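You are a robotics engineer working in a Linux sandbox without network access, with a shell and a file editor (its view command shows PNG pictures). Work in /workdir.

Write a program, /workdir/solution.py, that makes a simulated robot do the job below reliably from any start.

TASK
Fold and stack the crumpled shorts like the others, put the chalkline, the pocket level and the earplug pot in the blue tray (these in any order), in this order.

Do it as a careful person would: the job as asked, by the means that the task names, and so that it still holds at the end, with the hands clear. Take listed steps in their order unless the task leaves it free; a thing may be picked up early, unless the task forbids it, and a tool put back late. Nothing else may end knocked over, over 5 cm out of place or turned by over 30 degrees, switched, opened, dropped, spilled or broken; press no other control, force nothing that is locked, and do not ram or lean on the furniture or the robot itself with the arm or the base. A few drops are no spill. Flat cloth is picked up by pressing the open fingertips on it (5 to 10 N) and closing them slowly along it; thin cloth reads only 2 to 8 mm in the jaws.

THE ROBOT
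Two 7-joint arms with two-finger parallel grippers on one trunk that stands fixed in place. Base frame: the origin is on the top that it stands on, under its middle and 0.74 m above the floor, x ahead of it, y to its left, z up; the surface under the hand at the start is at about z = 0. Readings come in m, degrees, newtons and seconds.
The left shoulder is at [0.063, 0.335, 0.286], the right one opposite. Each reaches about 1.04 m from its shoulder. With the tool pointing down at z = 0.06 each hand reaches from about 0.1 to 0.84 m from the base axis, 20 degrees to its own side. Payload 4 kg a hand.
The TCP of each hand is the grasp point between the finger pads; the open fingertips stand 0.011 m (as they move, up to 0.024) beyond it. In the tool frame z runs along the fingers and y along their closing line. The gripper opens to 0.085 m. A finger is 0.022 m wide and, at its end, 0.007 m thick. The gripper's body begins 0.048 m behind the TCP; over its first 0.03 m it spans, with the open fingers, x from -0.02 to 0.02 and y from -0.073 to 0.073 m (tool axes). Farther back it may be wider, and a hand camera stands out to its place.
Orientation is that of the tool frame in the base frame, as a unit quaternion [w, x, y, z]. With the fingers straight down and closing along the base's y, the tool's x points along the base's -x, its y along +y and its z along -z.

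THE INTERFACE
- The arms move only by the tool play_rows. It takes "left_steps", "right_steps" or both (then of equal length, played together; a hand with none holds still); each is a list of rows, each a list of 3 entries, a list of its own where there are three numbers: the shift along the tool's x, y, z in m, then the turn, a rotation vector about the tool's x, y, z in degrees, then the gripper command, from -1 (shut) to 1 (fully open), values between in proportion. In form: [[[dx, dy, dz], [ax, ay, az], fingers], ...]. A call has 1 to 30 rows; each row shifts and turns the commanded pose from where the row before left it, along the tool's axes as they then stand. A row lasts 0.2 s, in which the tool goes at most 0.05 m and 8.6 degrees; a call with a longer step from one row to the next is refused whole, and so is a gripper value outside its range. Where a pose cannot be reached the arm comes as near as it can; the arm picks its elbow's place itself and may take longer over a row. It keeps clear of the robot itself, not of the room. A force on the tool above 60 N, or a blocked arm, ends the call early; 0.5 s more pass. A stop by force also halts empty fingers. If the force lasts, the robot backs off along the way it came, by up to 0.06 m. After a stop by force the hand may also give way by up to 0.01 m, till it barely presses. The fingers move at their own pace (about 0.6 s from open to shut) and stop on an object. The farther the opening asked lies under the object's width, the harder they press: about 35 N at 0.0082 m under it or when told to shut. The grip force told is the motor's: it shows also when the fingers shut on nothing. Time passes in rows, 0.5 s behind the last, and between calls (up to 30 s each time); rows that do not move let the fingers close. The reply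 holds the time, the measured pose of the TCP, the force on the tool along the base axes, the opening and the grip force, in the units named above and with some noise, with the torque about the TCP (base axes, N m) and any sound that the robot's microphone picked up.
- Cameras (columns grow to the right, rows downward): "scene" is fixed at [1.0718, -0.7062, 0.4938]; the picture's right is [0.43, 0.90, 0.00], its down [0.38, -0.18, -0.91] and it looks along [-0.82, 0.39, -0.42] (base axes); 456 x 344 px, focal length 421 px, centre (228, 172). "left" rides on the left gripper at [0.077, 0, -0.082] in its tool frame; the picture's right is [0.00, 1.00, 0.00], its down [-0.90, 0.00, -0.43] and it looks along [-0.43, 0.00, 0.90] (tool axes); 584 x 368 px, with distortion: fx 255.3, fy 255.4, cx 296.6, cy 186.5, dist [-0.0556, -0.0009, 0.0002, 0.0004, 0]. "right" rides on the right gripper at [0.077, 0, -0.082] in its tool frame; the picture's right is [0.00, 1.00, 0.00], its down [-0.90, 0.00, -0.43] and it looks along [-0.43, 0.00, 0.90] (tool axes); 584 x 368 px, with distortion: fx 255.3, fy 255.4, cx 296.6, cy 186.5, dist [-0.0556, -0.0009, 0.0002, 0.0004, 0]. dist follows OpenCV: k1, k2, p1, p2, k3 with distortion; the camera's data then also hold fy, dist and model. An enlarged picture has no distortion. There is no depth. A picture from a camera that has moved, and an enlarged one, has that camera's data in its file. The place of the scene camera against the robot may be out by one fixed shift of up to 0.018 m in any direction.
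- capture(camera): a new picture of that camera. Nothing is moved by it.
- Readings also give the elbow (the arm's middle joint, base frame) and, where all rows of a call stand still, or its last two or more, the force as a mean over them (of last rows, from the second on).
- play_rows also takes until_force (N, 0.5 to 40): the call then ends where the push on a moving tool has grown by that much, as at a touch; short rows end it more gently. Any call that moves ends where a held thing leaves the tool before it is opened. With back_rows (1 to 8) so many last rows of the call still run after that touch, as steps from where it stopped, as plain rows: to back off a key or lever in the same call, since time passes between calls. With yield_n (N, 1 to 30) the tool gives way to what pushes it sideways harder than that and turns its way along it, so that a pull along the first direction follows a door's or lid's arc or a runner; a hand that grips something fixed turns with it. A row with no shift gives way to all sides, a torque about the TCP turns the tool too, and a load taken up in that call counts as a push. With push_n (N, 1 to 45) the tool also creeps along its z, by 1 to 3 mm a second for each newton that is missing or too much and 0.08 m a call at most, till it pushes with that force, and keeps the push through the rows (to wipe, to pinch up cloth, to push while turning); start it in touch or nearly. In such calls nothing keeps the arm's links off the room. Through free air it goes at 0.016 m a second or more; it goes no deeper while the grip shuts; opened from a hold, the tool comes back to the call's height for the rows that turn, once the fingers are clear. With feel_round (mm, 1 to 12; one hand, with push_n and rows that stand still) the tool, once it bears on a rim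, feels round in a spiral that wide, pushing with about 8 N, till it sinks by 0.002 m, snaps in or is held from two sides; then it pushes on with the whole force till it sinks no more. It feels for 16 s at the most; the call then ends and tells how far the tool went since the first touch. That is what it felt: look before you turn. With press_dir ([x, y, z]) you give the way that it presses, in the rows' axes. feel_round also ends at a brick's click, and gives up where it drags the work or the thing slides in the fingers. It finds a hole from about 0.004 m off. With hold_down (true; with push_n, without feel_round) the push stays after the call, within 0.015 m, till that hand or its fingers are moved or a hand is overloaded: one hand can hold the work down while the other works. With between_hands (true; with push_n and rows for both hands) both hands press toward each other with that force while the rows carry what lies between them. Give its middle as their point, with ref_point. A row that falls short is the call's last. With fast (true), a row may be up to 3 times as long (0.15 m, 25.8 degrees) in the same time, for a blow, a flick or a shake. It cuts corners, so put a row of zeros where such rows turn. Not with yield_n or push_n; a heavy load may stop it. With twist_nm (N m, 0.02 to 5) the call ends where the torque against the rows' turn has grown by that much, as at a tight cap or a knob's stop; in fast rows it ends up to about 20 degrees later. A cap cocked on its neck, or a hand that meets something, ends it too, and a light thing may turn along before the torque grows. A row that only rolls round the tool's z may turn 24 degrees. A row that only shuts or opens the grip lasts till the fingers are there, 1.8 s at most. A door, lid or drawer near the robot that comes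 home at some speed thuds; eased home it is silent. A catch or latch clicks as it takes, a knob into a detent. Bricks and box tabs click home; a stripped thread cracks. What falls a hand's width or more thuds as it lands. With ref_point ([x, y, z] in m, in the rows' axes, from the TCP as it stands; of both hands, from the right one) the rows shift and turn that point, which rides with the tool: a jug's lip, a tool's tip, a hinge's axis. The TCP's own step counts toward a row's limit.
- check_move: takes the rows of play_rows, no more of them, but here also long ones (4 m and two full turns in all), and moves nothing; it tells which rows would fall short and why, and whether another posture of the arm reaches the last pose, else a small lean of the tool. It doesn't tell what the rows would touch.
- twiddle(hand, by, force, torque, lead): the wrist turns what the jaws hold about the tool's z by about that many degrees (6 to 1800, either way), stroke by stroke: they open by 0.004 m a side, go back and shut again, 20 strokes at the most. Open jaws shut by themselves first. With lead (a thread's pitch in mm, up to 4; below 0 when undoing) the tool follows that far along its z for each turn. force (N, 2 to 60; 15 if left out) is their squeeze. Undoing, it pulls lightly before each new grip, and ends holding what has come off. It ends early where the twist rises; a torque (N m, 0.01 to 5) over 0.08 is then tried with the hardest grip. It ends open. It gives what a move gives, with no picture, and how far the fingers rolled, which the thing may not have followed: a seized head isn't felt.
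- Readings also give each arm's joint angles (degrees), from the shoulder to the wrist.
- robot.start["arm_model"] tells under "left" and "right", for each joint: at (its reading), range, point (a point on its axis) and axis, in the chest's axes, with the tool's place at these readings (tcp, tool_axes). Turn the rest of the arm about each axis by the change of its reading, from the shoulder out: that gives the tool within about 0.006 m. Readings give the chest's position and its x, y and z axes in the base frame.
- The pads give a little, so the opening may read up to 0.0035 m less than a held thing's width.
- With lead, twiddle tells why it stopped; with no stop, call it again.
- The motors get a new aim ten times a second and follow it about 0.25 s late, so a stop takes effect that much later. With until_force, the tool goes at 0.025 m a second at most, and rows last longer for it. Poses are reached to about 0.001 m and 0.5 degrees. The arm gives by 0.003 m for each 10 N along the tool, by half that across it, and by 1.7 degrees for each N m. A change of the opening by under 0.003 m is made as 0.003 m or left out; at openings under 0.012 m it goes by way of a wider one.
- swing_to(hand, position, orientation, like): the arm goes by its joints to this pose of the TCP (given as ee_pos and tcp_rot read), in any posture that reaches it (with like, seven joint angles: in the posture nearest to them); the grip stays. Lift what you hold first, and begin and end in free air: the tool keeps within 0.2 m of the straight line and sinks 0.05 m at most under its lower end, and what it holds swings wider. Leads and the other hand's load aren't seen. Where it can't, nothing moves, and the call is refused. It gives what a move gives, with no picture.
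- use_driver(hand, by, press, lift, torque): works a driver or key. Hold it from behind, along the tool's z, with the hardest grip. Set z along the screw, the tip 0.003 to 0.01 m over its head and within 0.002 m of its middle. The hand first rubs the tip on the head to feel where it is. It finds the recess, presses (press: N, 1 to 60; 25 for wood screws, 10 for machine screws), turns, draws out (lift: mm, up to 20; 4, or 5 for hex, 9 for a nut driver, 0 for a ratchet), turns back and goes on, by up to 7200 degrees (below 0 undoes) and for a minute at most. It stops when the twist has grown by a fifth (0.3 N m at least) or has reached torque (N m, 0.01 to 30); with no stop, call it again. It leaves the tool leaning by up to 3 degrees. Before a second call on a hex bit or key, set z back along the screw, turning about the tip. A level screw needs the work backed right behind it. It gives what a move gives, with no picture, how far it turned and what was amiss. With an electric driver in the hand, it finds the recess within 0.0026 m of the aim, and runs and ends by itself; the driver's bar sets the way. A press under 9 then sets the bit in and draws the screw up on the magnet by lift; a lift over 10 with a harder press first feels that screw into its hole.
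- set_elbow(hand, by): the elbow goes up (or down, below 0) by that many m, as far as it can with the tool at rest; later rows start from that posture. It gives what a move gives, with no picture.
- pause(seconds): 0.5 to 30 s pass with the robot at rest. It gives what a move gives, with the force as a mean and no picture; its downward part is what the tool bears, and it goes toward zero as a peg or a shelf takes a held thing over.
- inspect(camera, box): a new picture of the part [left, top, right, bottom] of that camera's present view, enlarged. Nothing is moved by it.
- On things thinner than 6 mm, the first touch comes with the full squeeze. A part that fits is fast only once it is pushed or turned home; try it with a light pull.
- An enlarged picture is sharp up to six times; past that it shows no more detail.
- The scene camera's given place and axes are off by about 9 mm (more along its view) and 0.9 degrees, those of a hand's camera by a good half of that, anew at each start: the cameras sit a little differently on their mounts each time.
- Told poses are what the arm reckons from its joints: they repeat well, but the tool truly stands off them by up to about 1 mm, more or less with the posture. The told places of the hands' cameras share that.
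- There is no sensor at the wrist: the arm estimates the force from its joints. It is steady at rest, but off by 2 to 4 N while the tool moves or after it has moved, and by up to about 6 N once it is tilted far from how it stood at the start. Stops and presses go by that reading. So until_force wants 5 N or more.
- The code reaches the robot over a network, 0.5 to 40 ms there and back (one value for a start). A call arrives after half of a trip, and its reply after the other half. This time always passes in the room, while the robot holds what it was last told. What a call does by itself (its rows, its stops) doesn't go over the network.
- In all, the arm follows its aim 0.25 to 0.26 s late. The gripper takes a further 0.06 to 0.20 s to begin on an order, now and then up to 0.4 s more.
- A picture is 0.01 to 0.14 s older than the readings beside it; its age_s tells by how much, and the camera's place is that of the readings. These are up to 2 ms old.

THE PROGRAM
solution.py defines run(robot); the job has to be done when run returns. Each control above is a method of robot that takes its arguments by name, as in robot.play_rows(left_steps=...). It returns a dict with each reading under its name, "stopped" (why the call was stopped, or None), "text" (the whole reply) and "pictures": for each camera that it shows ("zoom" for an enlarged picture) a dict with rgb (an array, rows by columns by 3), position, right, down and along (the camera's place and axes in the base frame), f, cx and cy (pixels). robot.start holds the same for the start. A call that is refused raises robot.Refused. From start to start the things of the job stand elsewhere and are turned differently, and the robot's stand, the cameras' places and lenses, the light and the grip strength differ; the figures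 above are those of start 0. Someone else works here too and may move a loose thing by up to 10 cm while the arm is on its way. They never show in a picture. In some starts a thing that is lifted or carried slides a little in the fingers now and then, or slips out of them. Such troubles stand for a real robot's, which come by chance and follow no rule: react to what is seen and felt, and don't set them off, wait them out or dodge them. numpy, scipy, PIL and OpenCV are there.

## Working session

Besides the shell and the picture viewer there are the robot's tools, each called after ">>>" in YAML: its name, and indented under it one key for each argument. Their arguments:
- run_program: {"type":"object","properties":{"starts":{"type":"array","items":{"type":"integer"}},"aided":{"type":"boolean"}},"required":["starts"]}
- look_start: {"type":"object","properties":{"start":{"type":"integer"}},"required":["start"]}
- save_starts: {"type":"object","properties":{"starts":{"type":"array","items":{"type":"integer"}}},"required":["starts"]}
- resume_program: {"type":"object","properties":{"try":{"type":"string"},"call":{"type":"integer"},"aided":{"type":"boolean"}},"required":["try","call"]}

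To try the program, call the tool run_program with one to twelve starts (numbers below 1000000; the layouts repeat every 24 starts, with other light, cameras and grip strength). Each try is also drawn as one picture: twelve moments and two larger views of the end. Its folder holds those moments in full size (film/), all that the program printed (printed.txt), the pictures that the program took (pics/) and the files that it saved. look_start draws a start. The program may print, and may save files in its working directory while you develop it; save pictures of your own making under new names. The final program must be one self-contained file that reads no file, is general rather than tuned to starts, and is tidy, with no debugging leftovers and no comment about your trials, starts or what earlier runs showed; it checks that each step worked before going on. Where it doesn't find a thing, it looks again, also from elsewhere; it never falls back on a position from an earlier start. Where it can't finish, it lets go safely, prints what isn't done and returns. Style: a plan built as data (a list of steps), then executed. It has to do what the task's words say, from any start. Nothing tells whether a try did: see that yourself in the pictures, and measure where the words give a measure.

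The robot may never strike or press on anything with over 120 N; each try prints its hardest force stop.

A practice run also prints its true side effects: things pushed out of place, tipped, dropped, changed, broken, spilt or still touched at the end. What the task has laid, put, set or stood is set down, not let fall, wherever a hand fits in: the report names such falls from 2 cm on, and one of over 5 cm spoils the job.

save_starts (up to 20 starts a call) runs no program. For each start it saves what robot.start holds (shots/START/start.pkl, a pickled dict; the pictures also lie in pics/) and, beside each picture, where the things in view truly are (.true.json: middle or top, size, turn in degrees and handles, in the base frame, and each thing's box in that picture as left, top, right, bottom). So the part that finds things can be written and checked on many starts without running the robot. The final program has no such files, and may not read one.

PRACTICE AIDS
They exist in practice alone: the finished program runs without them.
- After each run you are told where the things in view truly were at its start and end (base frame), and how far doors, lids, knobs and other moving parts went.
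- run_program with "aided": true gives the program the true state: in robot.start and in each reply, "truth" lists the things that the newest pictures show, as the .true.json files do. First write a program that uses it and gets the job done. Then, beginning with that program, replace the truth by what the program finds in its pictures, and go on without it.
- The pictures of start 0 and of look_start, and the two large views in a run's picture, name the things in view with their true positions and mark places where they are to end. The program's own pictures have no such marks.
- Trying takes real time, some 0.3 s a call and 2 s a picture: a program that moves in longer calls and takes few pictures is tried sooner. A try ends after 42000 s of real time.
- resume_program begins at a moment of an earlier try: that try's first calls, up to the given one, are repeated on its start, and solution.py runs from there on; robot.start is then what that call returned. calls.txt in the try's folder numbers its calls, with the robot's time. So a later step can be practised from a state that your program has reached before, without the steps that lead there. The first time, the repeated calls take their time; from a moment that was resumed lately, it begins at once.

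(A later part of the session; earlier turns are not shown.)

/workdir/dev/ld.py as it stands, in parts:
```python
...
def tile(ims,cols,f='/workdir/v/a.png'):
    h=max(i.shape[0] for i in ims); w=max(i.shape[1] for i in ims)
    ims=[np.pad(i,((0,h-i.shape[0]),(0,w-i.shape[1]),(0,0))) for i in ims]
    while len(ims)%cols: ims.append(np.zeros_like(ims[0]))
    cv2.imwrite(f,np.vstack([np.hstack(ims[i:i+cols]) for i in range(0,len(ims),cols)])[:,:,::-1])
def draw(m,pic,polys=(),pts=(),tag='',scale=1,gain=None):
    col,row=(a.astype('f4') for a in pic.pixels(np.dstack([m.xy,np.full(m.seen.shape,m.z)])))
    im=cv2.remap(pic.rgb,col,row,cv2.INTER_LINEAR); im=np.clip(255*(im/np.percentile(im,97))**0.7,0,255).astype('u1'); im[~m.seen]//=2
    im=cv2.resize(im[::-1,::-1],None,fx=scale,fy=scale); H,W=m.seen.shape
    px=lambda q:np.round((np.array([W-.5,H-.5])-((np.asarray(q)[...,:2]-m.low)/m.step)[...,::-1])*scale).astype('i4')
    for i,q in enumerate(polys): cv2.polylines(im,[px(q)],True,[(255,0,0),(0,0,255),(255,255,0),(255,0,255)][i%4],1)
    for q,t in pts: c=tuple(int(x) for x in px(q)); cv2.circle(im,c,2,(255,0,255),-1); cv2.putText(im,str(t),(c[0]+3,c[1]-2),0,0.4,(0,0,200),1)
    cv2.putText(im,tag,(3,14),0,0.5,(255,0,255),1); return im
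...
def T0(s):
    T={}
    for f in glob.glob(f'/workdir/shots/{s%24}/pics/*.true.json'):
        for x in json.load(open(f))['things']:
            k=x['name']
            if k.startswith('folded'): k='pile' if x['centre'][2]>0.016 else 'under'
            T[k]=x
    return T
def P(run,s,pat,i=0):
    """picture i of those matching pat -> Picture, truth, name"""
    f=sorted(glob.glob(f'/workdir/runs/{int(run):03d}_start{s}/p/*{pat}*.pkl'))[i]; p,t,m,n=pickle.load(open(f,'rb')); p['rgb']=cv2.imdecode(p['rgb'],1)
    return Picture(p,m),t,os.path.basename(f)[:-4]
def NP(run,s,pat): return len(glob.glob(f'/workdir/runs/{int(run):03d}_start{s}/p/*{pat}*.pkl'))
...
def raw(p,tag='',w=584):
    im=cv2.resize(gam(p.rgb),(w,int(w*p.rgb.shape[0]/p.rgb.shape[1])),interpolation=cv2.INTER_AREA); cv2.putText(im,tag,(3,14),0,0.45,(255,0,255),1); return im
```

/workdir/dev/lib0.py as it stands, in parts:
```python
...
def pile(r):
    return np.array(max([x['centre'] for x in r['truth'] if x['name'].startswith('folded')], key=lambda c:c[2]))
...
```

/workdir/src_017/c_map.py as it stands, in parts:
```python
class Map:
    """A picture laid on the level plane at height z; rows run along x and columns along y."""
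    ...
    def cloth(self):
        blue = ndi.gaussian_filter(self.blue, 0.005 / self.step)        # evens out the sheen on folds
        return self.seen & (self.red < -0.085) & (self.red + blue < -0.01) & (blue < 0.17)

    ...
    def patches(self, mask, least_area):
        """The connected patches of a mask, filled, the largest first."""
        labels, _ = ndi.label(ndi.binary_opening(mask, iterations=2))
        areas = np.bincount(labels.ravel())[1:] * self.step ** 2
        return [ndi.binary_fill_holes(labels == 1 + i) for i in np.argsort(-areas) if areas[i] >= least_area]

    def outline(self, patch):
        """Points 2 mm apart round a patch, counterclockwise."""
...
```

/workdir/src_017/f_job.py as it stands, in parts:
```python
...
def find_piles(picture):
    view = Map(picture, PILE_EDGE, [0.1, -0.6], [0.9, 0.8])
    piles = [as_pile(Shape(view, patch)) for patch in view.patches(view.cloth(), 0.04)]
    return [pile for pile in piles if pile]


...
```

>>> run_program:
  starts: [2,11,13,15,23,18,1,3,5,7,9,16]
  aided: true

```text
start 2: the program ran to its end; ended at 402 s after 180 calls; force stops 0; side effects: none; picture: runs/017_start2/film.png
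truly, at the start (base frame, m): green work shorts middle [0.557, -0.561, 0.033], its own corners (two of the hem, then the upper outer ends) [[0.609, -0.552, 0.001], [0.564, -0.442, 0.001], [0.458, -0.466, 0.003], [0.482, -0.615, 0.003]], the middle of its top edge [0.515, -0.493, 0.001], 18% lying open; chalkline middle [0.211, 0.199, 0.023], turned 2.0 degrees; blue tray top [0.265, 0.331, 0.013], turned -4.0 degrees; pocket level middle [0.254, 0.082, 0.019], turned 32.0 degrees; earplug pot middle [0.163, 0.108, 0.029], turned 93.0 degrees; folded green shorts middle [0.544, 0.294, 0.024], turned 91.0 degrees; folded green shorts middle [0.563, 0.308, 0.008], turned 89.0 degrees; pocket job board middle [0.259, 0.246, 0.005], turned -4.0 degrees; blue tray middle [0.265, 0.331, 0.029], turned -4.0 degrees
truly, at the end (base frame, m): green work shorts middle [0.557, 0.27, 0.043], its own corners (two of the hem, then the upper outer ends) [[0.477, 0.434, 0.038], [0.488, 0.409, 0.033], [0.423, 0.305, 0.049], [0.416, 0.316, 0.048]], the middle of its top edge [0.425, 0.152, 0.038], 30% lying open; chalkline middle [0.222, 0.329, 0.027], turned 87.0 degrees; blue tray top [0.265, 0.331, 0.013], turned -4.0 degrees; pocket level middle [0.294, 0.297, 0.023], turned -4.0 degrees; earplug pot middle [0.301, 0.353, 0.033], turned 89.0 degrees; blue tray middle [0.265, 0.331, 0.029], turned -4.0 degrees; folded green shorts middle [0.544, 0.294, 0.024], turned 91.0 degrees; folded green shorts middle [0.563, 0.308, 0.008], turned 89.0 degrees

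start 11: the program ran to its end; ended at 423 s after 180 calls; force stops 0; side effects: none; picture: runs/017_start11/film.png
truly, at the start (base frame, m): green work shorts middle [0.581, -0.848, 0.033], its own corners (two of the hem, then the upper outer ends) [[0.63, -0.866, 0.001], [0.647, -0.749, 0.001], [0.543, -0.716, 0.003], [0.489, -0.858, 0.003]], the middle of its top edge [0.579, -0.769, 0.001], 18% lying open; chalkline middle [0.236, -0.09, 0.023], turned 6.0 degrees; blue tray top [0.28, 0.045, 0.013], turned 0.0 degrees; pocket level middle [0.201, -0.208, 0.019], turned 112.0 degrees; earplug pot middle [0.319, -0.12, 0.029], turned -178.0 degrees; folded green shorts middle [0.544, -0.007, 0.024], turned 91.0 degrees; folded green shorts middle [0.563, 0.008, 0.008], turned 89.0 degrees; blue tray middle [0.28, 0.045, 0.029], turned 0.0 degrees; pocket job board middle [0.28, -0.04, 0.005], turned 0.0 degrees
truly, at the end (base frame, m): green work shorts middle [0.553, -0.032, 0.043], its own corners (two of the hem, then the upper outer ends) [[0.478, 0.134, 0.04], [0.498, 0.112, 0.033], [0.405, 0.002, 0.058], [0.408, 0.013, 0.041]], the middle of its top edge [0.412, -0.157, 0.04], 31% lying open; chalkline middle [0.323, 0.024, 0.027], turned 91.0 degrees; blue tray top [0.28, 0.045, 0.013], turned 0.0 degrees; pocket level middle [0.26, 0.076, 0.023], turned -180.0 degrees; earplug pot middle [0.248, 0.011, 0.033], turned -178.0 degrees

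start 13: the program ran to its end; ended at 527 s after 233 calls; force stops 0; side effects: none; picture: runs/017_start13/film.png
truly, at the start (base frame, m): green work shorts middle [0.559, -0.54, 0.033], its own corners (two of the hem, then the upper outer ends) [[0.612, -0.546, 0.001], [0.599, -0.428, 0.001], [0.49, -0.422, 0.003], [0.473, -0.572, 0.003]], the middle of its top edge [0.538, -0.464, 0.001], 18% lying open; chalkline middle [0.305, 0.106, 0.023], turned 63.0 degrees; blue tray top [0.28, 0.345, 0.013], turned 0.0 degrees; pocket level middle [0.162, 0.129, 0.018], turned -153.0 degrees; earplug pot middle [0.331, 0.233, 0.029], turned 4.0 degrees; pocket job board middle [0.28, 0.26, 0.005], turned 0.0 degrees; blue tray middle [0.28, 0.345, 0.029], turned 0.0 degrees; folded green shorts middle [0.544, 0.294, 0.024], turned 91.0 degrees; folded green shorts middle [0.563, 0.308, 0.008], turned 89.0 degrees
truly, at the end (base frame, m): green work shorts middle [0.504, -0.298, 0.018], its own corners (two of the hem, then the upper outer ends) [[0.463, -0.516, 0.01], [0.494, 0.068, 0.013], [0.402, -0.328, 0.014], [0.543, -0.397, 0.001]], the middle of its top edge [0.427, -0.334, 0.003], 40% lying open; chalkline middle [0.305, 0.106, 0.023], turned 63.0 degrees; blue tray top [0.28, 0.345, 0.013], turned 0.0 degrees; pocket level middle [0.162, 0.129, 0.018], turned -153.0 degrees; earplug pot middle [0.331, 0.233, 0.029], turned 4.0 degrees; blue tray middle [0.28, 0.345, 0.029], turned 0.0 degrees; folded green shorts middle [0.544, 0.294, 0.024], turned 91.0 degrees; folded green shorts middle [0.563, 0.308, 0.008], turned 89.0 degrees; pocket job board middle [0.28, 0.26, 0.005], turned 0.0 degrees
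Stopped: the waistband does not come free. Not done: free the waistband of the crumpled shorts; spread the shorts; lay waist corner on waist corner; lay hem on hem; fold the shorts across, onto the pile; see that they lie like the others; put the chalkline in the blue tray; put the pocket level in the blue tray; put the earplug pot in the blue tray; see that all three lie in the tray; take the hands clear.

start 15: the program ran to its end; ended at 391 s after 178 calls; force stops 0; side effects: none; picture: runs/017_start15/film.png
truly, at the start (base frame, m): green work shorts middle [0.489, -0.587, 0.033], its own corners (two of the hem, then the upper outer ends) [[0.542, -0.591, 0.001], [0.527, -0.474, 0.001], [0.419, -0.469, 0.003], [0.403, -0.62, 0.003]], the middle of its top edge [0.466, -0.51, 0.001], 18% lying open; chalkline middle [0.215, 0.211, 0.023], turned 10.0 degrees; blue tray top [0.249, 0.348, 0.013], turned 4.0 degrees; pocket level middle [0.262, 0.099, 0.019], turned -115.0 degrees; earplug pot middle [0.329, 0.183, 0.029], turned 4.0 degrees; folded green shorts middle [0.544, 0.293, 0.024], turned 91.0 degrees; folded green shorts middle [0.563, 0.308, 0.008], turned 89.0 degrees; pocket job board middle [0.255, 0.264, 0.005], turned 4.0 degrees; blue tray middle [0.249, 0.348, 0.029], turned 4.0 degrees
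truly, at the end (base frame, m): green work shorts middle [0.559, 0.263, 0.042], its own corners (two of the hem, then the upper outer ends) [[0.472, 0.423, 0.04], [0.506, 0.408, 0.043], [0.417, 0.3, 0.045], [0.407, 0.298, 0.038]], the middle of its top edge [0.43, 0.133, 0.046], 30% lying open; chalkline middle [0.21, 0.328, 0.027], turned 94.0 degrees; blue tray top [0.249, 0.348, 0.013], turned 4.0 degrees; pocket level middle [0.281, 0.382, 0.023], turned -176.0 degrees; earplug pot middle [0.291, 0.314, 0.033], turned 14.0 degrees; blue tray middle [0.249, 0.348, 0.029], turned 4.0 degrees; folded green shorts middle [0.544, 0.293, 0.024], turned 91.0 degrees; folded green shorts middle [0.563, 0.308, 0.008], turned 89.0 degrees; pocket job board middle [0.255, 0.264, 0.005], turned 4.0 degrees

start 23: the program ran to its end; ended at 402 s after 180 calls; force stops 0; side effects: none; picture: runs/017_start23/film.png
truly, at the start (base frame, m): green work shorts middle [0.549, -0.578, 0.033], its own corners (two of the hem, then the upper outer ends) [[0.601, -0.579, 0.001], [0.581, -0.463, 0.001], [0.472, -0.464, 0.003], [0.464, -0.615, 0.003]], the middle of its top edge [0.522, -0.502, 0.001], 18% lying open; chalkline middle [0.259, 0.177, 0.023], turned 89.0 degrees; blue tray top [0.266, 0.337, 0.013], turned 2.0 degrees; pocket level middle [0.295, 0.085, 0.019], turned 156.0 degrees; earplug pot middle [0.34, 0.17, 0.029], turned 2.0 degrees; pocket job board middle [0.269, 0.252, 0.005], turned 2.0 degrees; blue tray middle [0.266, 0.337, 0.029], turned 2.0 degrees; folded green shorts middle [0.544, 0.293, 0.024], turned 91.0 degrees; folded green shorts middle [0.563, 0.308, 0.008], turned 89.0 degrees
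truly, at the end (base frame, m): green work shorts middle [0.563, 0.258, 0.042], its own corners (two of the hem, then the upper outer ends) [[0.489, 0.431, 0.042], [0.502, 0.41, 0.033], [0.418, 0.295, 0.057], [0.41, 0.291, 0.047]], the middle of its top edge [0.429, 0.126, 0.049], 31% lying open; chalkline middle [0.224, 0.32, 0.027], turned 92.0 degrees; blue tray top [0.266, 0.337, 0.013], turned 2.0 degrees; pocket level middle [0.303, 0.305, 0.023], turned -178.0 degrees; earplug pot middle [0.294, 0.364, 0.033], turned 5.0 degrees; blue tray middle [0.266, 0.337, 0.029], turned 2.0 degrees; folded green shorts middle [0.544, 0.293, 0.024], turned 91.0 degrees; folded green shorts middle [0.563, 0.308, 0.008], turned 89.0 degrees; pocket job board middle [0.269, 0.252, 0.005], turned 2.0 degrees

start 18: the program ran to its end; ended at 412 s after 178 calls; force stops 0; side effects: none; picture: runs/017_start18/film.png
truly, at the start (base frame, m): green work shorts middle [0.516, -0.754, 0.033], its own corners (two of the hem, then the upper outer ends) [[0.563, -0.778, 0.001], [0.593, -0.663, 0.001], [0.493, -0.618, 0.003], [0.423, -0.753, 0.003]], the middle of its top edge [0.523, -0.675, 0.001], 18% lying open; chalkline middle [0.212, -0.005, 0.023], turned 2.0 degrees; blue tray top [0.265, 0.127, 0.013], turned -4.0 degrees; pocket level middle [0.192, -0.108, 0.019], turned 70.0 degrees; earplug pot middle [0.321, -0.047, 0.029], turned -4.0 degrees; folded green shorts middle [0.544, 0.093, 0.024], turned 91.0 degrees; folded green shorts middle [0.563, 0.108, 0.008], turned 89.0 degrees; pocket job board middle [0.259, 0.042, 0.005], turned -4.0 degrees; blue tray middle [0.265, 0.127, 0.029], turned -4.0 degrees
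truly, at the end (base frame, m): green work shorts middle [0.56, 0.068, 0.042], its own corners (two of the hem, then the upper outer ends) [[0.48, 0.234, 0.033], [0.508, 0.205, 0.033], [0.424, 0.109, 0.062], [0.409, 0.109, 0.047]], the middle of its top edge [0.42, -0.058, 0.042], 30% lying open; chalkline middle [0.225, 0.151, 0.027], turned 86.0 degrees; blue tray top [0.265, 0.127, 0.013], turned -4.0 degrees; pocket level middle [0.296, 0.093, 0.023], turned -3.0 degrees; earplug pot middle [0.306, 0.151, 0.033], turned -8.0 degrees

start 1: the program ran to its end; ended at 404 s after 187 calls; force stops 0; side effects: none; picture: runs/017_start1/film.png
truly, at the start (base frame, m): green work shorts middle [0.576, -0.66, 0.033], its own corners (two of the hem, then the upper outer ends) [[0.624, -0.681, 0.001], [0.649, -0.566, 0.001], [0.548, -0.525, 0.003], [0.484, -0.663, 0.003]], the middle of its top edge [0.58, -0.58, 0.001], 18% lying open; chalkline middle [0.164, 0.099, 0.023], turned 167.0 degrees; blue tray top [0.269, 0.237, 0.013], turned 1.0 degrees; pocket level middle [0.277, 0.002, 0.019], turned 71.0 degrees; earplug pot middle [0.201, -0.002, 0.029], turned -107.0 degrees; folded green shorts middle [0.544, 0.194, 0.024], turned 91.0 degrees; folded green shorts middle [0.563, 0.208, 0.008], turned 89.0 degrees
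truly, at the end (base frame, m): green work shorts middle [0.462, -0.311, 0.016], its own corners (two of the hem, then the upper outer ends) [[0.622, -0.184, 0.001], [0.34, -0.598, -0.011], [0.496, -0.491, 0.047], [0.576, -0.245, 0.006]], the middle of its top edge [0.527, -0.37, 0.028], 41% lying open; chalkline middle [0.164, 0.099, 0.023], turned 167.0 degrees; blue tray top [0.269, 0.237, 0.013], turned 1.0 degrees; pocket level middle [0.277, 0.002, 0.019], turned 71.0 degrees; earplug pot middle [0.201, -0.002, 0.029], turned -107.0 degrees; blue tray middle [0.269, 0.237, 0.029], turned 1.0 degrees
Stopped: the waistband does not come free. Not done: free the waistband of the crumpled shorts; spread the shorts; lay waist corner on waist corner; lay hem on hem; fold the shorts across, onto the pile; see that they lie like the others; put the chalkline in the blue tray; put the pocket level in the blue tray; put the earplug pot in the blue tray; see that all three lie in the tray; take the hands clear.

start 3: the program ran to its end; ended at 399 s after 188 calls; force stops 0; side effects: none; picture: runs/017_start3/film.png
truly, at the start (base frame, m): green work shorts middle [0.568, -0.73, 0.033], its own corners (two of the hem, then the upper outer ends) [[0.62, -0.727, 0.001], [0.589, -0.613, 0.001], [0.481, -0.624, 0.003], [0.487, -0.775, 0.003]], the middle of its top edge [0.534, -0.658, 0.001], 18% lying open; chalkline middle [0.169, 0.01, 0.023], turned 25.0 degrees; blue tray top [0.272, 0.138, 0.013], turned -1.0 degrees; pocket level middle [0.216, -0.11, 0.019], turned 117.0 degrees; earplug pot middle [0.336, -0.033, 0.029], turned -1.0 degrees; folded green shorts middle [0.544, 0.1, 0.024], turned 90.0 degrees; folded green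 shorts middle [0.564, 0.114, 0.008], turned 87.0 degrees; pocket job board middle [0.27, 0.053, 0.005], turned -1.0 degrees; blue tray middle [0.272, 0.138, 0.029], turned -1.0 degrees
truly, at the end (base frame, m): green work shorts middle [0.467, -0.437, 0.015], its own corners (two of the hem, then the upper outer ends) [[0.368, -0.644, 0.012], [0.503, -0.456, 0.001], [0.49, -0.136, 0.015], [0.596, -0.397, 0.008]], the middle of its top edge [0.542, -0.291, 0.005], 40% lying open; chalkline middle [0.169, 0.01, 0.023], turned 25.0 degrees; blue tray top [0.272, 0.138, 0.013], turned -1.0 degrees; pocket level middle [0.216, -0.11, 0.019], turned 117.0 degrees; earplug pot middle [0.336, -0.033, 0.029], turned -1.0 degrees
Stopped: the waistband does not come free. Not done: free the waistband of the crumpled shorts; spread the shorts; lay waist corner on waist corner; lay hem on hem; fold the shorts across, onto the pile; see that they lie like the others; put the chalkline in the blue tray; put the pocket level in the blue tray; put the earplug pot in the blue tray; see that all three lie in the tray; take the hands clear.

start 5: the program ran to its end; ended at 462 s after 206 calls; force stops 0; side effects: none; picture: runs/017_start5/film.png
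truly, at the start (base frame, m): green work shorts middle [0.576, -0.529, 0.033], its own corners (two of the hem, then the upper outer ends) [[0.629, -0.53, 0.001], [0.606, -0.414, 0.001], [0.497, -0.417, 0.003], [0.492, -0.568, 0.003]], the middle of its top edge [0.548, -0.454, 0.001], 18% lying open; chalkline middle [0.236, 0.243, 0.023], turned -22.0 degrees; blue tray top [0.269, 0.374, 0.013], turned -5.0 degrees; pocket level middle [0.177, 0.138, 0.019], turned -171.0 degrees; earplug pot middle [0.323, 0.199, 0.029], turned -5.0 degrees; pocket job board middle [0.262, 0.289, 0.005], turned -5.0 degrees; folded green shorts middle [0.544, 0.294, 0.024], turned 91.0 degrees
truly, at the end (base frame, m): green work shorts middle [0.51, -0.276, 0.015], its own corners (two of the hem, then the upper outer ends) [[0.493, 0.04, 0.001], [0.543, -0.55, 0.006], [0.578, -0.484, 0.001], [0.345, -0.305, 0.022]], the middle of its top edge [0.451, -0.363, 0.007], 46% lying open; chalkline middle [0.236, 0.243, 0.023], turned -22.0 degrees; blue tray top [0.269, 0.374, 0.013], turned -5.0 degrees; pocket level middle [0.177, 0.138, 0.019], turned -171.0 degrees; earplug pot middle [0.323, 0.199, 0.029], turned -5.0 degrees; blue tray middle [0.269, 0.374, 0.029], turned -5.0 degrees; folded green shorts middle [0.544, 0.294, 0.024], turned 91.0 degrees; folded green shorts middle [0.563, 0.308, 0.008], turned 89.0 degrees; pocket job board middle [0.262, 0.289, 0.005], turned -5.0 degrees
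Stopped: the waistband does not come free. Not done: free the waistband of the crumpled shorts; spread the shorts; lay waist corner on waist corner; lay hem on hem; fold the shorts across, onto the pile; see that they lie like the others; put the chalkline in the blue tray; put the pocket level in the blue tray; put the earplug pot in the blue tray; see that all three lie in the tray; take the hands clear.

start 7: the program ran to its end; ended at 718 s after 322 calls; force stops 0; side effects: none; picture: runs/017_start7/film.png
truly, at the start (base frame, m): green work shorts middle [0.499, -0.502, 0.033], its own corners (two of the hem, then the upper outer ends) [[0.549, -0.519, 0.001], [0.563, -0.402, 0.001], [0.458, -0.371, 0.003], [0.407, -0.514, 0.003]], the middle of its top edge [0.495, -0.423, 0.001], 18% lying open; chalkline middle [0.193, 0.239, 0.023], turned -97.0 degrees; blue tray top [0.26, 0.388, 0.013], turned -3.0 degrees; pocket level middle [0.219, 0.136, 0.019], turned -141.0 degrees; earplug pot middle [0.32, 0.215, 0.029], turned -3.0 degrees; folded green shorts middle [0.548, 0.335, 0.024], turned 91.0 degrees; folded green shorts middle [0.567, 0.35, 0.008], turned 88.0 degrees; pocket job board middle [0.256, 0.303, 0.005], turned -3.0 degrees; blue tray middle [0.26, 0.388, 0.029], turned -3.0 degrees
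truly, at the end (base frame, m): green work shorts middle [0.562, 0.304, 0.042], its own corners (two of the hem, then the upper outer ends) [[0.487, 0.47, 0.037], [0.499, 0.44, 0.033], [0.424, 0.347, 0.045], [0.42, 0.355, 0.044]], the middle of its top edge [0.418, 0.188, 0.043], 30% lying open; chalkline middle [0.218, 0.384, 0.027], turned -92.0 degrees; blue tray top [0.26, 0.382, 0.013], turned -3.0 degrees; pocket level middle [0.306, 0.361, 0.023], turned -92.0 degrees; earplug pot middle [0.258, 0.348, 0.033], turned -6.0 degrees; blue tray middle [0.26, 0.382, 0.029], turned -3.0 degrees; folded green shorts middle [0.548, 0.335, 0.024], turned 91.0 degrees; folded green shorts middle [0.567, 0.35, 0.008], turned 88.0 degrees; pocket job board middle [0.256, 0.303, 0.005], turned -3.0 degrees

start 9: the program ran to its end; ended at 406 s after 182 calls; force stops 0; side effects: none; picture: runs/017_start9/film.png
truly, at the start (base frame, m): green work shorts middle [0.496, -0.781, 0.033], its own corners (two of the hem, then the upper outer ends) [[0.547, -0.795, 0.001], [0.555, -0.677, 0.001], [0.45, -0.651, 0.003], [0.405, -0.796, 0.003]], the middle of its top edge [0.489, -0.701, 0.001], 18% lying open; chalkline middle [0.199, -0.014, 0.023], turned 14.0 degrees; pocket level middle [0.196, -0.097, 0.019], turned 18.0 degrees; earplug pot middle [0.315, -0.033, 0.029], turned 8.0 degrees; folded green shorts middle [0.544, 0.093, 0.024], turned 91.0 degrees; folded green shorts middle [0.563, 0.108, 0.008], turned 89.0 degrees; pocket job board middle [0.236, 0.042, 0.005], turned 8.0 degrees; blue tray middle [0.225, 0.126, 0.029], turned 8.0 degrees
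truly, at the end (base frame, m): green work shorts middle [0.481, -0.404, 0.018], its own corners (two of the hem, then the upper outer ends) [[0.437, -0.724, 0.014], [0.41, -0.286, 0.004], [0.341, -0.33, 0.008], [0.474, -0.461, 0.002]], the middle of its top edge [0.46, -0.384, 0.007], 34% lying open; chalkline middle [0.199, -0.014, 0.023], turned 14.0 degrees; blue tray top [0.225, 0.126, 0.013], turned 8.0 degrees; pocket level middle [0.196, -0.097, 0.019], turned 18.0 degrees; earplug pot middle [0.315, -0.033, 0.029], turned 8.0 degrees; folded green shorts middle [0.544, 0.093, 0.024], turned 91.0 degrees; folded green shorts middle [0.563, 0.108, 0.008], turned 89.0 degrees; pocket job board middle [0.236, 0.042, 0.005], turned 8.0 degrees; blue tray middle [0.225, 0.126, 0.029], turned 8.0 degrees
Stopped: a corner of the shorts is no longer where it was seen. Not done: free the waistband of the crumpled shorts; spread the shorts; lay waist corner on waist corner; lay hem on hem; fold the shorts across, onto the pile; see that they lie like the others; put the chalkline in the blue tray; put the pocket level in the blue tray; put the earplug pot in the blue tray; see that all three lie in the tray; take the hands clear.

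start 16: the program ran to its end; ended at 528 s after 254 calls; force stops 0; side effects: none; picture: runs/017_start16/film.png
truly, at the start (base frame, m): green work shorts middle [0.495, -0.501, 0.033], its own corners (two of the hem, then the upper outer ends) [[0.546, -0.513, 0.001], [0.548, -0.395, 0.001], [0.441, -0.375, 0.003], [0.405, -0.522, 0.003]], the middle of its top edge [0.483, -0.422, 0.001], 18% lying open; chalkline middle [0.225, 0.225, 0.023], turned 10.0 degrees; blue tray top [0.26, 0.363, 0.013], turned 4.0 degrees; pocket level middle [0.211, 0.135, 0.019], turned -116.0 degrees; earplug pot middle [0.315, 0.071, 0.02], turned -177.0 degrees; folded green shorts middle [0.544, 0.294, 0.024], turned 91.0 degrees; folded green shorts middle [0.563, 0.308, 0.008], turned 89.0 degrees; pocket job board middle [0.266, 0.278, 0.005], turned 4.0 degrees; blue tray middle [0.26, 0.363, 0.029], turned 4.0 degrees
truly, at the end (base frame, m): green work shorts middle [0.449, -0.302, 0.017], its own corners (two of the hem, then the upper outer ends) [[0.482, 0.068, 0.016], [0.47, -0.492, 0.002], [0.409, -0.554, 0.007], [0.598, -0.363, 0.027]], the middle of its top edge [0.547, -0.432, 0.002], 49% lying open; chalkline middle [0.225, 0.225, 0.023], turned 10.0 degrees; blue tray top [0.26, 0.363, 0.013], turned 4.0 degrees; pocket level middle [0.211, 0.135, 0.019], turned -116.0 degrees; earplug pot middle [0.315, 0.071, 0.02], turned -177.0 degrees; blue tray middle [0.26, 0.363, 0.029], turned 4.0 degrees; folded green shorts middle [0.544, 0.294, 0.024], turned 91.0 degrees; folded green shorts middle [0.563, 0.308, 0.008], turned 89.0 degrees; pocket job board middle [0.266, 0.278, 0.005], turned 4.0 degrees
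Stopped: the waistband does not come free. Not done: free the waistband of the crumpled shorts; spread the shorts; lay waist corner on waist corner; lay hem on hem; fold the shorts across, onto the pile; see that they lie like the others; put the chalkline in the blue tray; put the pocket level in the blue tray; put the earplug pot in the blue tray; see that all three lie in the tray; take the hands clear.
```

```bash
cd /workdir
cut -c1-200 runs/017_start13/log.txt | grep -v corner_to_hang_by | head -60
```

```text
  0.0 == look over the table #0
 70.2 pile [0.678 0.143] edge 0.730 lane -0.194 shorts [ 0.552 -0.532] {'chalkline': array([0.304, 0.104]), 'pocket level': array([0.165, 0.128]), 'earplug pot': array([0.331, 0.233])}
 70.2 == free the waistband of the crumpled shorts #26
 76.5 012_right_free_waistband-see_shorts #29 [[0.612, -0.546, 0.001], [0.599, -0.428, 0.001], [0.49, -0.422, 0.003], [0.473, -0.572, 0.003]] [0.538, -0.464, 0.001] 0.123
 93.1 took [('r', [0.478, -0.576, 0.004], -80, 0.0029, 24.8)] [(0.04, -80)]
104.3 carried [('r', [0.491, 0.054, 0.01], 146, 0.0029, 24.3)] [[25.3, 57.1, -32.3]]
116.4 017_right_free_waistband-see_shorts #46 [[0.424, -0.266, 0.001], [0.471, -0.558, 0.003], [0.647, -0.257, 0.016], [0.491, 0.061, 0.005]] [0.573, -0.096, 0.001] 0.061
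116.4 seam 0.127 [ 0.645 -0.253] [0.485 0.068]
116.4 == spread the shorts #47
136.1 took [('l', [0.48, 0.048, 0.004], -21, 0.0031, 25.2), ('r', [0.634, -0.248, 0.005], -105, 0.0031, 24.8)] [(0.04, -21), (0.04, -105)]
139.4 carried [('l', [0.629, -0.044, 0.517], -90, 0.0029, 25.1), ('r', [0.63, -0.342, 0.517], -90, 0.0031, 25.1)] [[28.5, 31.8, -14.3], [2.7, 27.0, 11.9]]
139.4 021_scene_spread-carry #57 [[0.642, -0.014, 0.074], [0.664, -0.413, 0.063], [0.629, -0.344, 0.523], [0.629, -0.051, 0.52]] [0.681, -0.206, 0.434] 0.539
141.6 span 0.343
147.6 carried [('l', [0.253, -0.025, 0.011], -135, 0.0029, 25.0), ('r', [0.248, -0.365, 0.014], -45, 0.0031, 24.8)] [[47.9, 39.0, -18.0], [-10.8, 32.5, -1.5]]
147.6 022_scene_spread-carry #60 [[0.702, 0.062, 0.004], [0.686, -0.482, 0.015], [0.251, -0.366, 0.018], [0.247, -0.031, 0.012]] [0.242, -0.201, 0.015] 0.037
147.6 == lay waist corner on waist corner #60
159.4 carried [('r', [0.248, -0.04, 0.017], 45, 0.0031, 25.0)] [[42.0, 34.5, -20.3]]
165.1 == lay hem on hem #69
167.6 023_right_join_hems-see_shorts #71 [[0.702, 0.062, 0.004], [0.441, -0.438, 0.014], [0.232, -0.019, 0.017], [0.244, -0.021, 0.004]] [0.234, -0.183, 0.008] 0.033
167.6 hems [(array([0.697, 0.068]), -138), (array([ 0.682, -0.184]), 132), (array([ 0.438, -0.439]), 93)]
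175.5 took [('r', [0.437, -0.427, 0.003], 3, 0.0029, 24.9)] [(0.04, 3)]
179.2 carried [('r', [0.689, 0.066, 0.015], -52, 0.0029, 24.8)] [[32.0, 72.4, -0.9]]
185.2 == fold the shorts across, onto the pile #81
202.8 026_right_stack-see_shorts #87 [[0.71, 0.075, 0.004], [0.706, 0.082, 0.02], [0.24, -0.02, 0.015], [0.25, -0.021, 0.004]] [0.248, -0.182, 0.01] 0.029
202.8 half -1.5 [ 0.505 -0.193] [0.512 0.071] area 0.116
216.9 took [('r', [0.506, -0.172, 0.006], -91, 0.0104, 23.1), ('l', [0.511, 0.041, 0.005], -91, 0.0075, 23.7)] [(0.05, -91), (0.07, -91)]
221.6 carried [('l', [0.387, 0.372, 0.34], -89, 0.0068, 21.5), ('r', [0.4, 0.158, 0.341], -89, 0.0099, 22.4)] [[4.4, 2.1, 12.3], [52.9, 41.3, -6.3]]
221.6 027_scene_lay_on_pile-carry #94 [[0.376, 0.422, 0.159], [0.432, 0.416, 0.181], [0.351, 0.316, 0.097], [0.38, 0.316, 0.096]] [0.363, 0.158, 0.083] 0.367
224.9 carried [('l', [0.652, 0.376, 0.049], -89, 0.0068, 21.9), ('r', [0.661, 0.165, 0.049], -89, 0.0099, 22.5)] [[1.3, 51.4, 11.8], [37.9, 70.2, -5.8]]
224.9 028_scene_lay_on_pile-carry #96 [[0.477, 0.428, 0.048], [0.511, 0.427, 0.034], [0.414, 0.312, 0.062], [0.407, 0.318, 0.041]] [0.406, 0.149, 0.038] 0.076
231.5 == see that they lie like the others #99
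247.0 029_left_check_stack #102 [[0.476, 0.43, 0.042], [0.511, 0.426, 0.033], [0.413, 0.312, 0.061], [0.406, 0.318, 0.04]] [0.406, 0.149, 0.038] 0.07
247.0 rect [[0.403, 0.15, 0.046], [0.673, 0.149, 0.033], [0.665, 0.405, 0.049], [0.476, 0.437, 0.054]]
247.0 030_left_check_stack #103 [[0.476, 0.43, 0.042], [0.511, 0.426, 0.033], [0.413, 0.312, 0.061], [0.406, 0.318, 0.04]] [0.406, 0.149, 0.038] 0.07
247.0 rect [[0.403, 0.15, 0.046], [0.673, 0.149, 0.033], [0.665, 0.405, 0.049], [0.476, 0.437, 0.054]]
247.0 seam 0.141 [0.408 0.3  ] [0.41  0.162]
247.0 seam 0.141 [0.396 0.3  ] [0.398 0.162]
247.0 faults 0.049 0.141
247.0 !! Unfolded the shorts stand out over the pile
247.0 == free the waistband of the crumpled shorts #103
267.1 took [('r', [0.619, 0.207, 0.043], -89, 0.0039, 7.2)] [(0.05, -89)]
276.0 carried [('r', [0.367, -0.192, 0.009], -89, 0.0029, 5.0)] [[38.2, 33.8, 18.8]]
291.0 032_right_free_waistband-see_shorts #118 [[0.647, -0.225, 0.001], [0.68, -0.127, 0.058], [0.507, -0.112, 0.01], [0.588, -0.184, 0.001]] [0.542, -0.252, 0.001] 0.075
305.2 took [('r', [0.653, -0.275, 0.004], 46, 0.0023, 24.6)] [(0.04, 46)]
314.0 carried [('r', [0.491, 0.053, 0.009], 146, 0.0023, 25.4)] [[39.9, 52.8, -3.1]]
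327.5 037_right_free_waistband-see_shorts #135 [[0.45, -0.034, 0.007], [0.647, -0.448, 0.007], [0.489, -0.497, 0.008], [0.431, -0.37, 0.031]] [0.416, -0.342, 0.001] 0.063
335.0 took [('r', [0.467, 0.054, 0.004], 0, 0.0023, 24.6)] [(0.04, 0)]
344.5 carried [('r', [0.489, 0.053, 0.007], 35, 0.0023, 25.0)] [[41.8, 52.7, 0.4]]
352.5 040_right_free_waistband-see_shorts #148 [[0.479, -0.052, 0.011], [0.591, -0.473, 0.002], [0.543, -0.505, 0.018], [0.419, -0.362, 0.053]] [0.42, -0.392, 0.001] 0.058
360.6 took [('r', [0.516, 0.046, 0.003], 0, 0.0029, 24.5)] [(0.04, 0)]
369.3 carried [('r', [0.49, 0.055, 0.009], -70, 0.0029, 25.2)] [[53.9, 53.9, 22.9]]
379.9 043_right_free_waistband-see_shorts #161 [[0.468, -0.043, 0.014], [0.439, -0.503, 0.02], [0.389, -0.472, 0.007], [0.427, -0.294, 0.003]] [0.503, -0.336, 0.013] 0.059
388.1 took [('r', [0.445, -0.492, 0.003], -21, 0.0029, 24.8)] [(0.04, -21)]
398.7 carried [('r', [0.491, 0.054, 0.011], 146, 0.0029, 24.7)] [[24.5, 57.8, -33.9]]
409.8 046_right_free_waistband-see_shorts #174 [[0.552, -0.517, 0.011], [0.492, 0.069, 0.012], [0.357, -0.3, 0.034], [0.544, -0.452, 0.002]] [0.427, -0.396, 0.002] 0.057
409.8 seam 0.023 [0.486 0.073] [ 0.35  -0.289]
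409.8 seam 0.011 [ 0.35  -0.289] [ 0.521 -0.575]
418.3 took [('r', [0.482, 0.054, 0.003], 0, 0.0031, 24.7)] [(0.04, 0)]
427.6 carried [('r', [0.489, 0.054, 0.009], 35, 0.0031, 24.5)] [[48.0, 52.7, 11.6]]
437.5 049_right_free_waistband-see_shorts #187 [[0.515, -0.513, 0.012], [0.498, 0.073, 0.012], [0.442, -0.384, 0.042], [0.464, -0.476, 0.002]] [0.354, -0.449, 0.005] 0.056
```

```bash
cd /workdir; cat > dev/hs.py <<'E'
"""hs.py RUN starts : the views of free_waistband, one row per start"""
exec(open('dev/ld.py').read())
run=int(sys.argv[1]); rows=[]; N=9
for s in map(int,sys.argv[2:]):
    n=NP(run,s,'free_waistband-see_shorts'); ims=[]
    for i in range(1,n):
        p,t,nm=P(run,s,'free_waistband-see_shorts',i); x=[q for q in t if 'own_corners' in q]
        if not x: continue
        o=np.array(x[0]['own_corners']); py=T0(s)['pile']['centre'][1]
        m=Map(p,0.006,np.array([0.12,py-0.95]),np.array([0.76,py-0.15]),0.0025)
        ims.append(draw(m,p,[],[(q,'GHBA'[k]) for k,q in enumerate(o)],f'{s}:{nm[:3]}',1.0))
    rows+=ims[:10]
tile(rows,5)
E
python3 dev/hs.py 17 13 16
```

```text
(no output)
```

```bash
cd /workdir; grep -h faults runs/017_*/log.txt; cat > /tmp/h.py <<'E'
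exec(open('dev/ld.py').read())
ims=[]
for s in (13,2):
    p0,_,_=P(17,s,'stack-see_pile',-1); pile=find_piles(p0)[0]; c=pile.outline.mean(0)
    p,t,nm=P(17,s,'check_stack',0); x=[q for q in t if 'own_corners' in q][0]
    m=Map(p,0.042,c-0.3,c+0.3); cl=[q for q in m.patches(m.cloth(),0.03)][0]
    ims.append(draw(m,p,[pile.outline,m.outline(cl)],[(q,'GHBA'[k]) for k,q in enumerate(x['own_corners'])],f'{s}',1.6)); ims.append(raw(p))
tile(ims,2)
E
python3 /tmp/h.py; cp v/a.png v/b.png; python3 dev/hs.py 17 16 1
```

```text
256.3 faults 0.017 0.130
247.0 faults 0.049 0.141
255.0 faults 0.009 0.119
258.3 faults 0.007 0.144
246.7 faults 0.011 0.138
255.2 faults 0.014 0.140
249.7 faults 0.009 0.147
542.0 faults 0.009 0.150Traceback (most recent call last):
  File "/tmp/h.py", line 6, in <module>
    m=Map(p,0.042,c-0.3,c+0.3); cl=[q for q in m.patches(m.cloth(),0.03)][0]
                                   ~~~~~~~~~~~~~~~~~~~~~~~~~~~~~~~~~~~~~~^^^
IndexError: list index out of range
```

```bash
cd /workdir; cp v/a.png v/c.png; ls runs/017_start13/p | sed -n 24,34p; sed -i "s/p,t,nm=P(17,s,'check_stack',0)/p,t,nm=P(17,s,'left_check_stack',0); print(nm,p.eye,p.rgb.shape,c)/; s/cl=\[q for q in m.patches(m.cloth(),0.03)\]\[0\]/cl=m.patches(m.cloth(),0.003); print([q.sum()*4e-6 for q in cl]); cl=cl[0]/" /tmp/h.py; python3 /tmp/h.py
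```

```text
023_right_join_hems-see_shorts.pkl
024_right_join_hems-see_corner.pkl
025_left_stack-see_pile.pkl
026_right_stack-see_shorts.pkl
027_scene_lay_on_pile-carry.pkl
028_scene_lay_on_pile-carry.pkl
029_left_check_stack.pkl
030_left_check_stack.pkl
031_left_take_off_pile-see_pile.pkl
032_right_free_waistband-see_shorts.pkl
033_right_free_waistband-see_waist.pkl
029_left_check_stack [0.554 0.237 0.457] (368, 584, 3) [ 0.513 -0.06 ]
[np.float64(0.029356)]
029_left_check_stack [0.551 0.251 0.454] (368, 584, 3) [0.552 0.279]
[np.float64(0.07034), np.float64(0.005356)]
```

```bash
cd /workdir; sed -i "s/pile=find_piles(p0)\[0\]/pile=max(find_piles(p0),key=lambda q:q.corner[1])/" /tmp/h.py; python3 /tmp/h.py
```

```text
029_left_check_stack [0.554 0.237 0.457] (368, 584, 3) [0.549 0.276]
[np.float64(0.07506)]
029_left_check_stack [0.551 0.251 0.454] (368, 584, 3) [0.552 0.279]
[np.float64(0.07034), np.float64(0.005356)]
```

View /workdir/v/a.png

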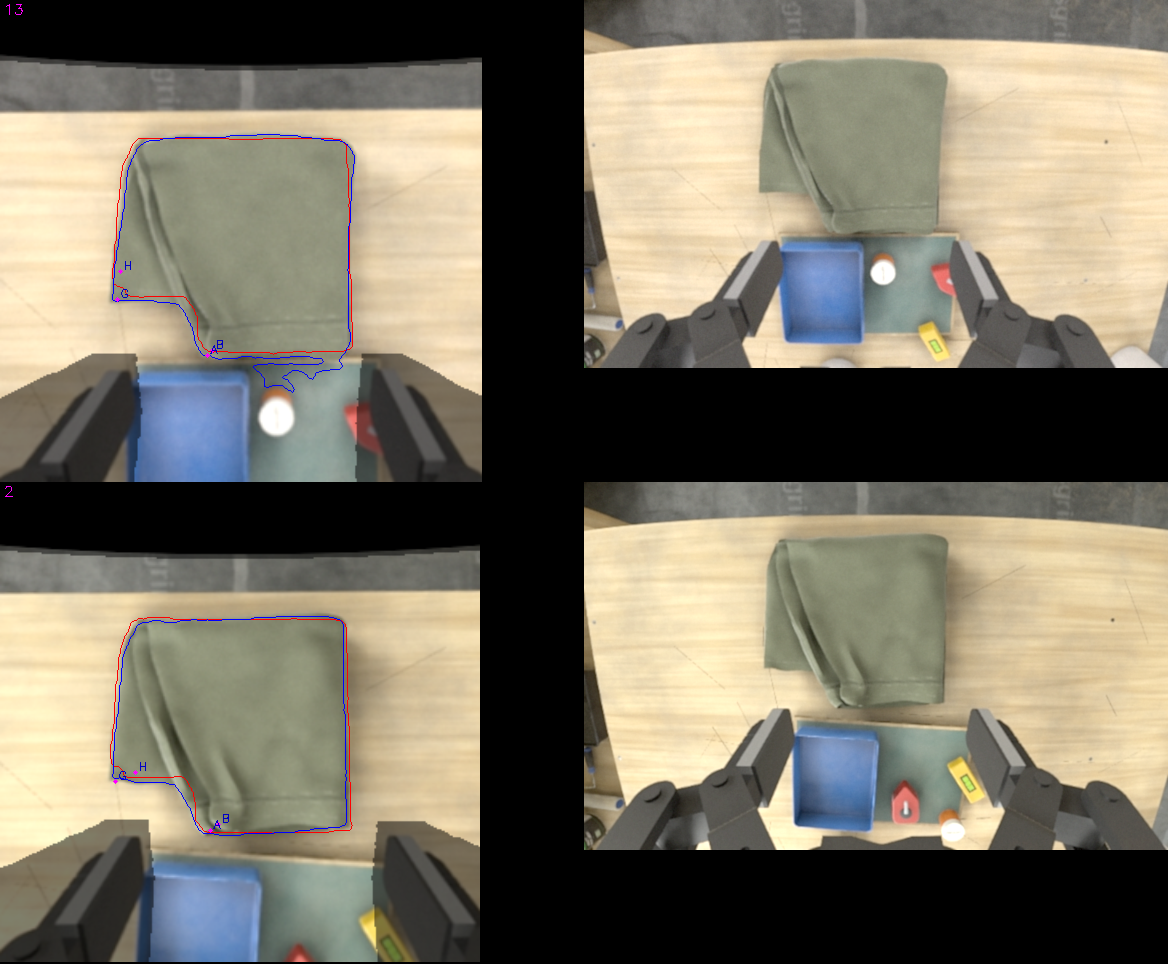

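View /workdir/v/c.png

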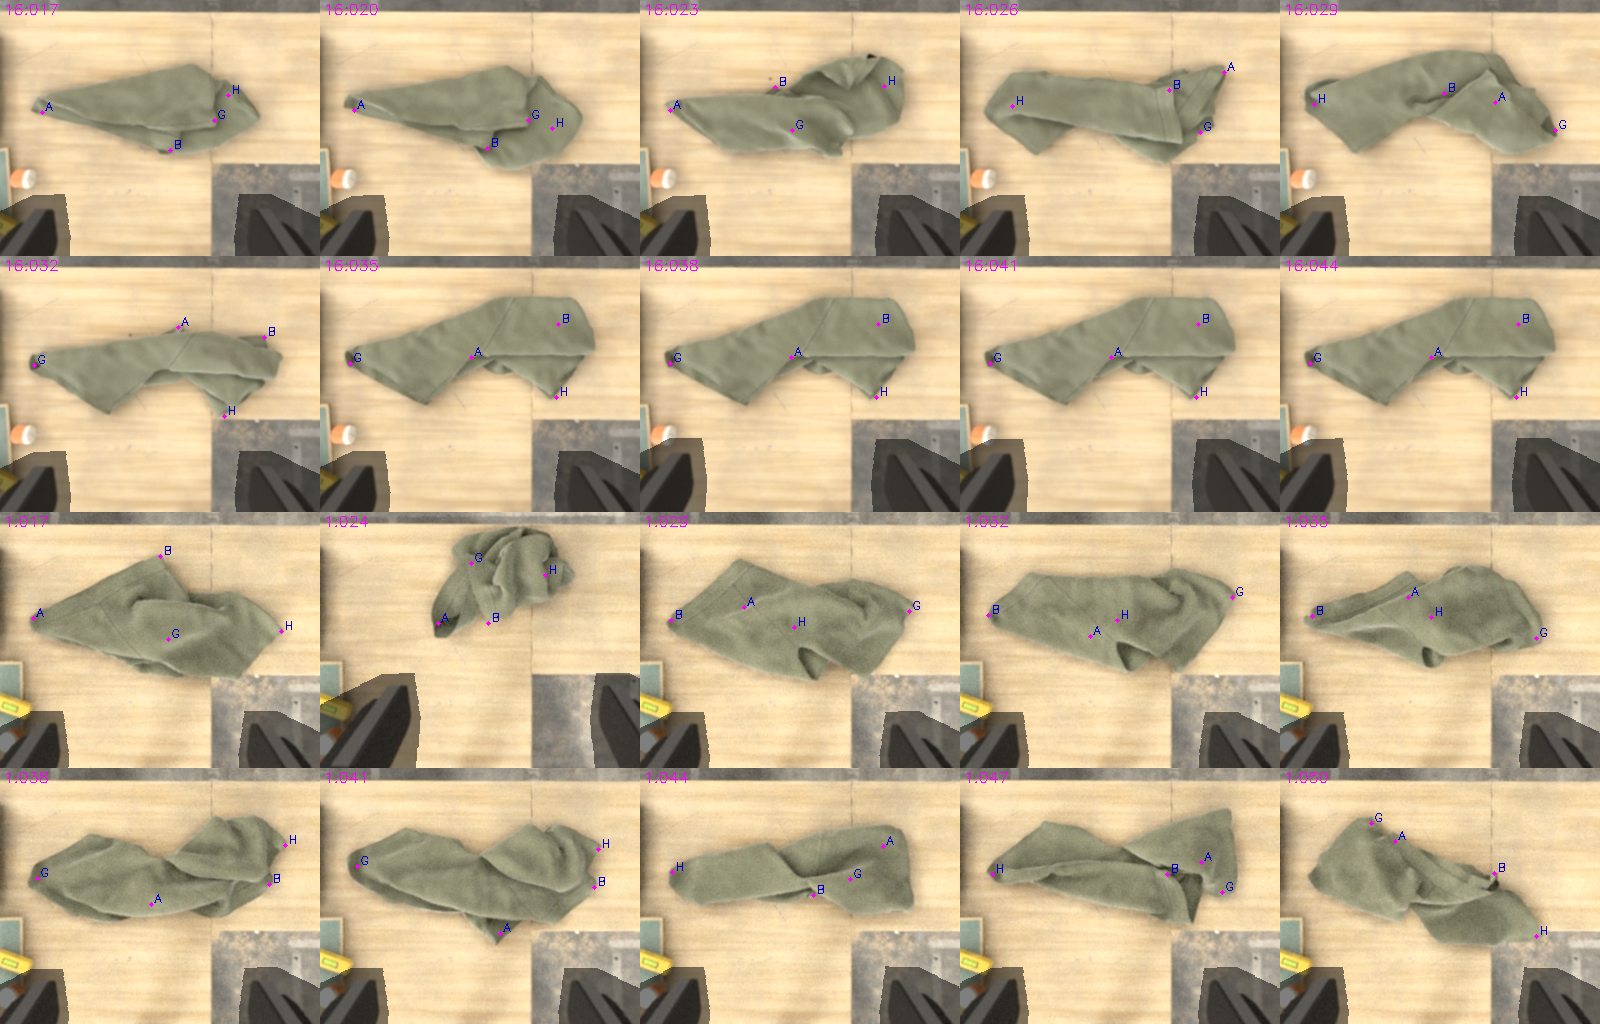

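```bash
cd /workdir; sed -i 's/rows+=ims\[:10\]/rows+=ims[:int(os.environ.get("N",10))]/' dev/hs.py; N=7 python3 dev/hs.py 17 3 5 7 9; for s in 3 5 7 9; do echo "-- $s"; sed -n '/FORCED/,$p' runs/017_start$s/log.txt | grep -E "took|!!|carried|==" | cut -c1-125 | sed 's/\[\[.*//' | head -12; done
```

```text
-- 3
173.8 !! Unfolded forced
173.8 == free the waistband of the crumpled shorts #71
188.6 took [('r', [0.699, -0.141, 0.003], -52, 0.0037, 28.7)] [(0.04, -52)]
198.0 carried [('r', [0.493, -0.15, 0.008], -34, 0.0037, 28.7)] 
216.3 took [('r', [0.486, -0.15, 0.003], 0, 0.0037, 29.0)] [(0.04, 0)]
225.6 carried [('r', [0.493, -0.149, 0.008], 35, 0.0037, 28.4)] 
243.6 took [('r', [0.51, -0.14, 0.003], 0, 0.0037, 29.1)] [(0.04, 0)]
252.2 carried [('r', [0.493, -0.146, 0.009], -70, 0.0037, 29.1)] 
271.5 took [('r', [0.491, -0.735, 0.003], -23, 0.0019, 28.5)] [(0.04, -23)]
280.9 carried [('r', [0.493, -0.148, 0.007], 146, 0.0019, 28.6)] 
298.3 took [('r', [0.48, -0.147, 0.003], 0, 0.0031, 29.0)] [(0.04, 0)]
306.9 carried [('r', [0.493, -0.147, 0.01], 35, 0.0028, 29.0)] 
-- 5
206.8 !! Unfolded forced
206.8 == free the waistband of the crumpled shorts #87
224.3 took [('r', [0.697, -0.142, 0.005], 55, 0.0032, 27.0)] [(0.04, 55)]
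233.4 carried [('r', [0.493, 0.053, 0.008], 146, 0.0032, 26.6)] 
253.3 took [('r', [0.485, 0.058, 0.005], 0, 0.0108, 26.9)] [(0.04, 0)]
262.8 carried [('r', [0.491, 0.054, 0.009], 35, 0.0032, 26.3)] 
280.8 took [('r', [0.506, 0.056, 0.006], 0, 0.0036, 26.7)] [(0.04, 0)]
290.3 carried [('r', [0.491, 0.054, 0.008], -70, 0.0036, 26.6)] 
312.8 took [('r', [0.328, -0.348, 0.006], -58, 0.0061, 8.3)] [(0.04, -58)]
323.8 carried [('r', [0.492, 0.056, 0.011], 146, 0.0029, 26.3)] 
345.5 took [('r', [0.476, 0.06, 0.003], 0, 0.0029, 26.7)] [(0.04, 0)]
354.4 carried [('r', [0.493, 0.055, 0.01], 35, 0.0029, 26.6)] 
-- 7
249.7 !! Unfolded forced
249.7 == free the waistband of the crumpled shorts #103
269.8 took [('r', [0.623, 0.248, 0.048], -90, 0.0081, 16.7)] [(0.05, -90)]
279.4 carried [('r', [0.37, -0.155, 0.016], -90, 0.0049, 31.8)] 
311.2 took [('r', [0.67, -0.133, 0.005], 84, 0.0027, 32.5)] [(0.04, 84)]
320.2 carried [('r', [0.49, 0.092, 0.009], 146, 0.0024, 31.9)] 
341.2 took [('r', [0.48, 0.09, 0.003], 0, 0.0032, 31.1)] [(0.04, 0)]
349.8 carried [('r', [0.49, 0.093, 0.008], 35, 0.0027, 32.3)] 
366.8 took [('r', [0.511, 0.101, 0.004], 0, 0.0041, 32.2)] [(0.04, 0)]
375.4 carried [('r', [0.488, 0.094, 0.009], -70, 0.0035, 31.1)] 
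391.5 took [('r', [0.417, -0.473, 0.004], -51, 0.0032, 31.7)] [(0.04, -51)]
401.9 carried [('r', [0.492, 0.092, 0.009], 146, 0.0027, 31.4)] 
-- 9
236.0 !! Trouble forced
245.8 carried [('l', [0.367, -0.286, 0.015], -90, 0.0077, 17.1), ('r', [0.372, -0.5, 0.018], -90, 0.007, 15.3)] 
257.2 == fold the shorts across, onto the pile #105
273.6 !! Unfolded the shorts do not lie folded lengthwise
273.6 == free the waistband of the crumpled shorts #111
287.3 took [('r', [0.524, -0.548, 0.004], 16, 0.0026, 25.6)] [(0.04, 16)]
295.9 carried [('r', [0.489, -0.147, 0.01], 146, 0.0019, 26.0)] 
313.6 took [('r', [0.482, -0.152, 0.002], 0, 0.0026, 25.8)] [(0.04, 0)]
323.0 carried [('r', [0.489, -0.147, 0.008], 35, 0.0026, 25.7)] 
340.8 took [('r', [0.485, -0.146, 0.003], 0, 0.0032, 25.6)] [(0.04, 0)]
349.5 carried [('r', [0.49, -0.146, 0.01], -70, 0.0032, 26.2)] 
368.5 took [('r', [0.46, -0.553, 0.006], -12, 0.0038, 25.6)] [(0.04, -12)]
```

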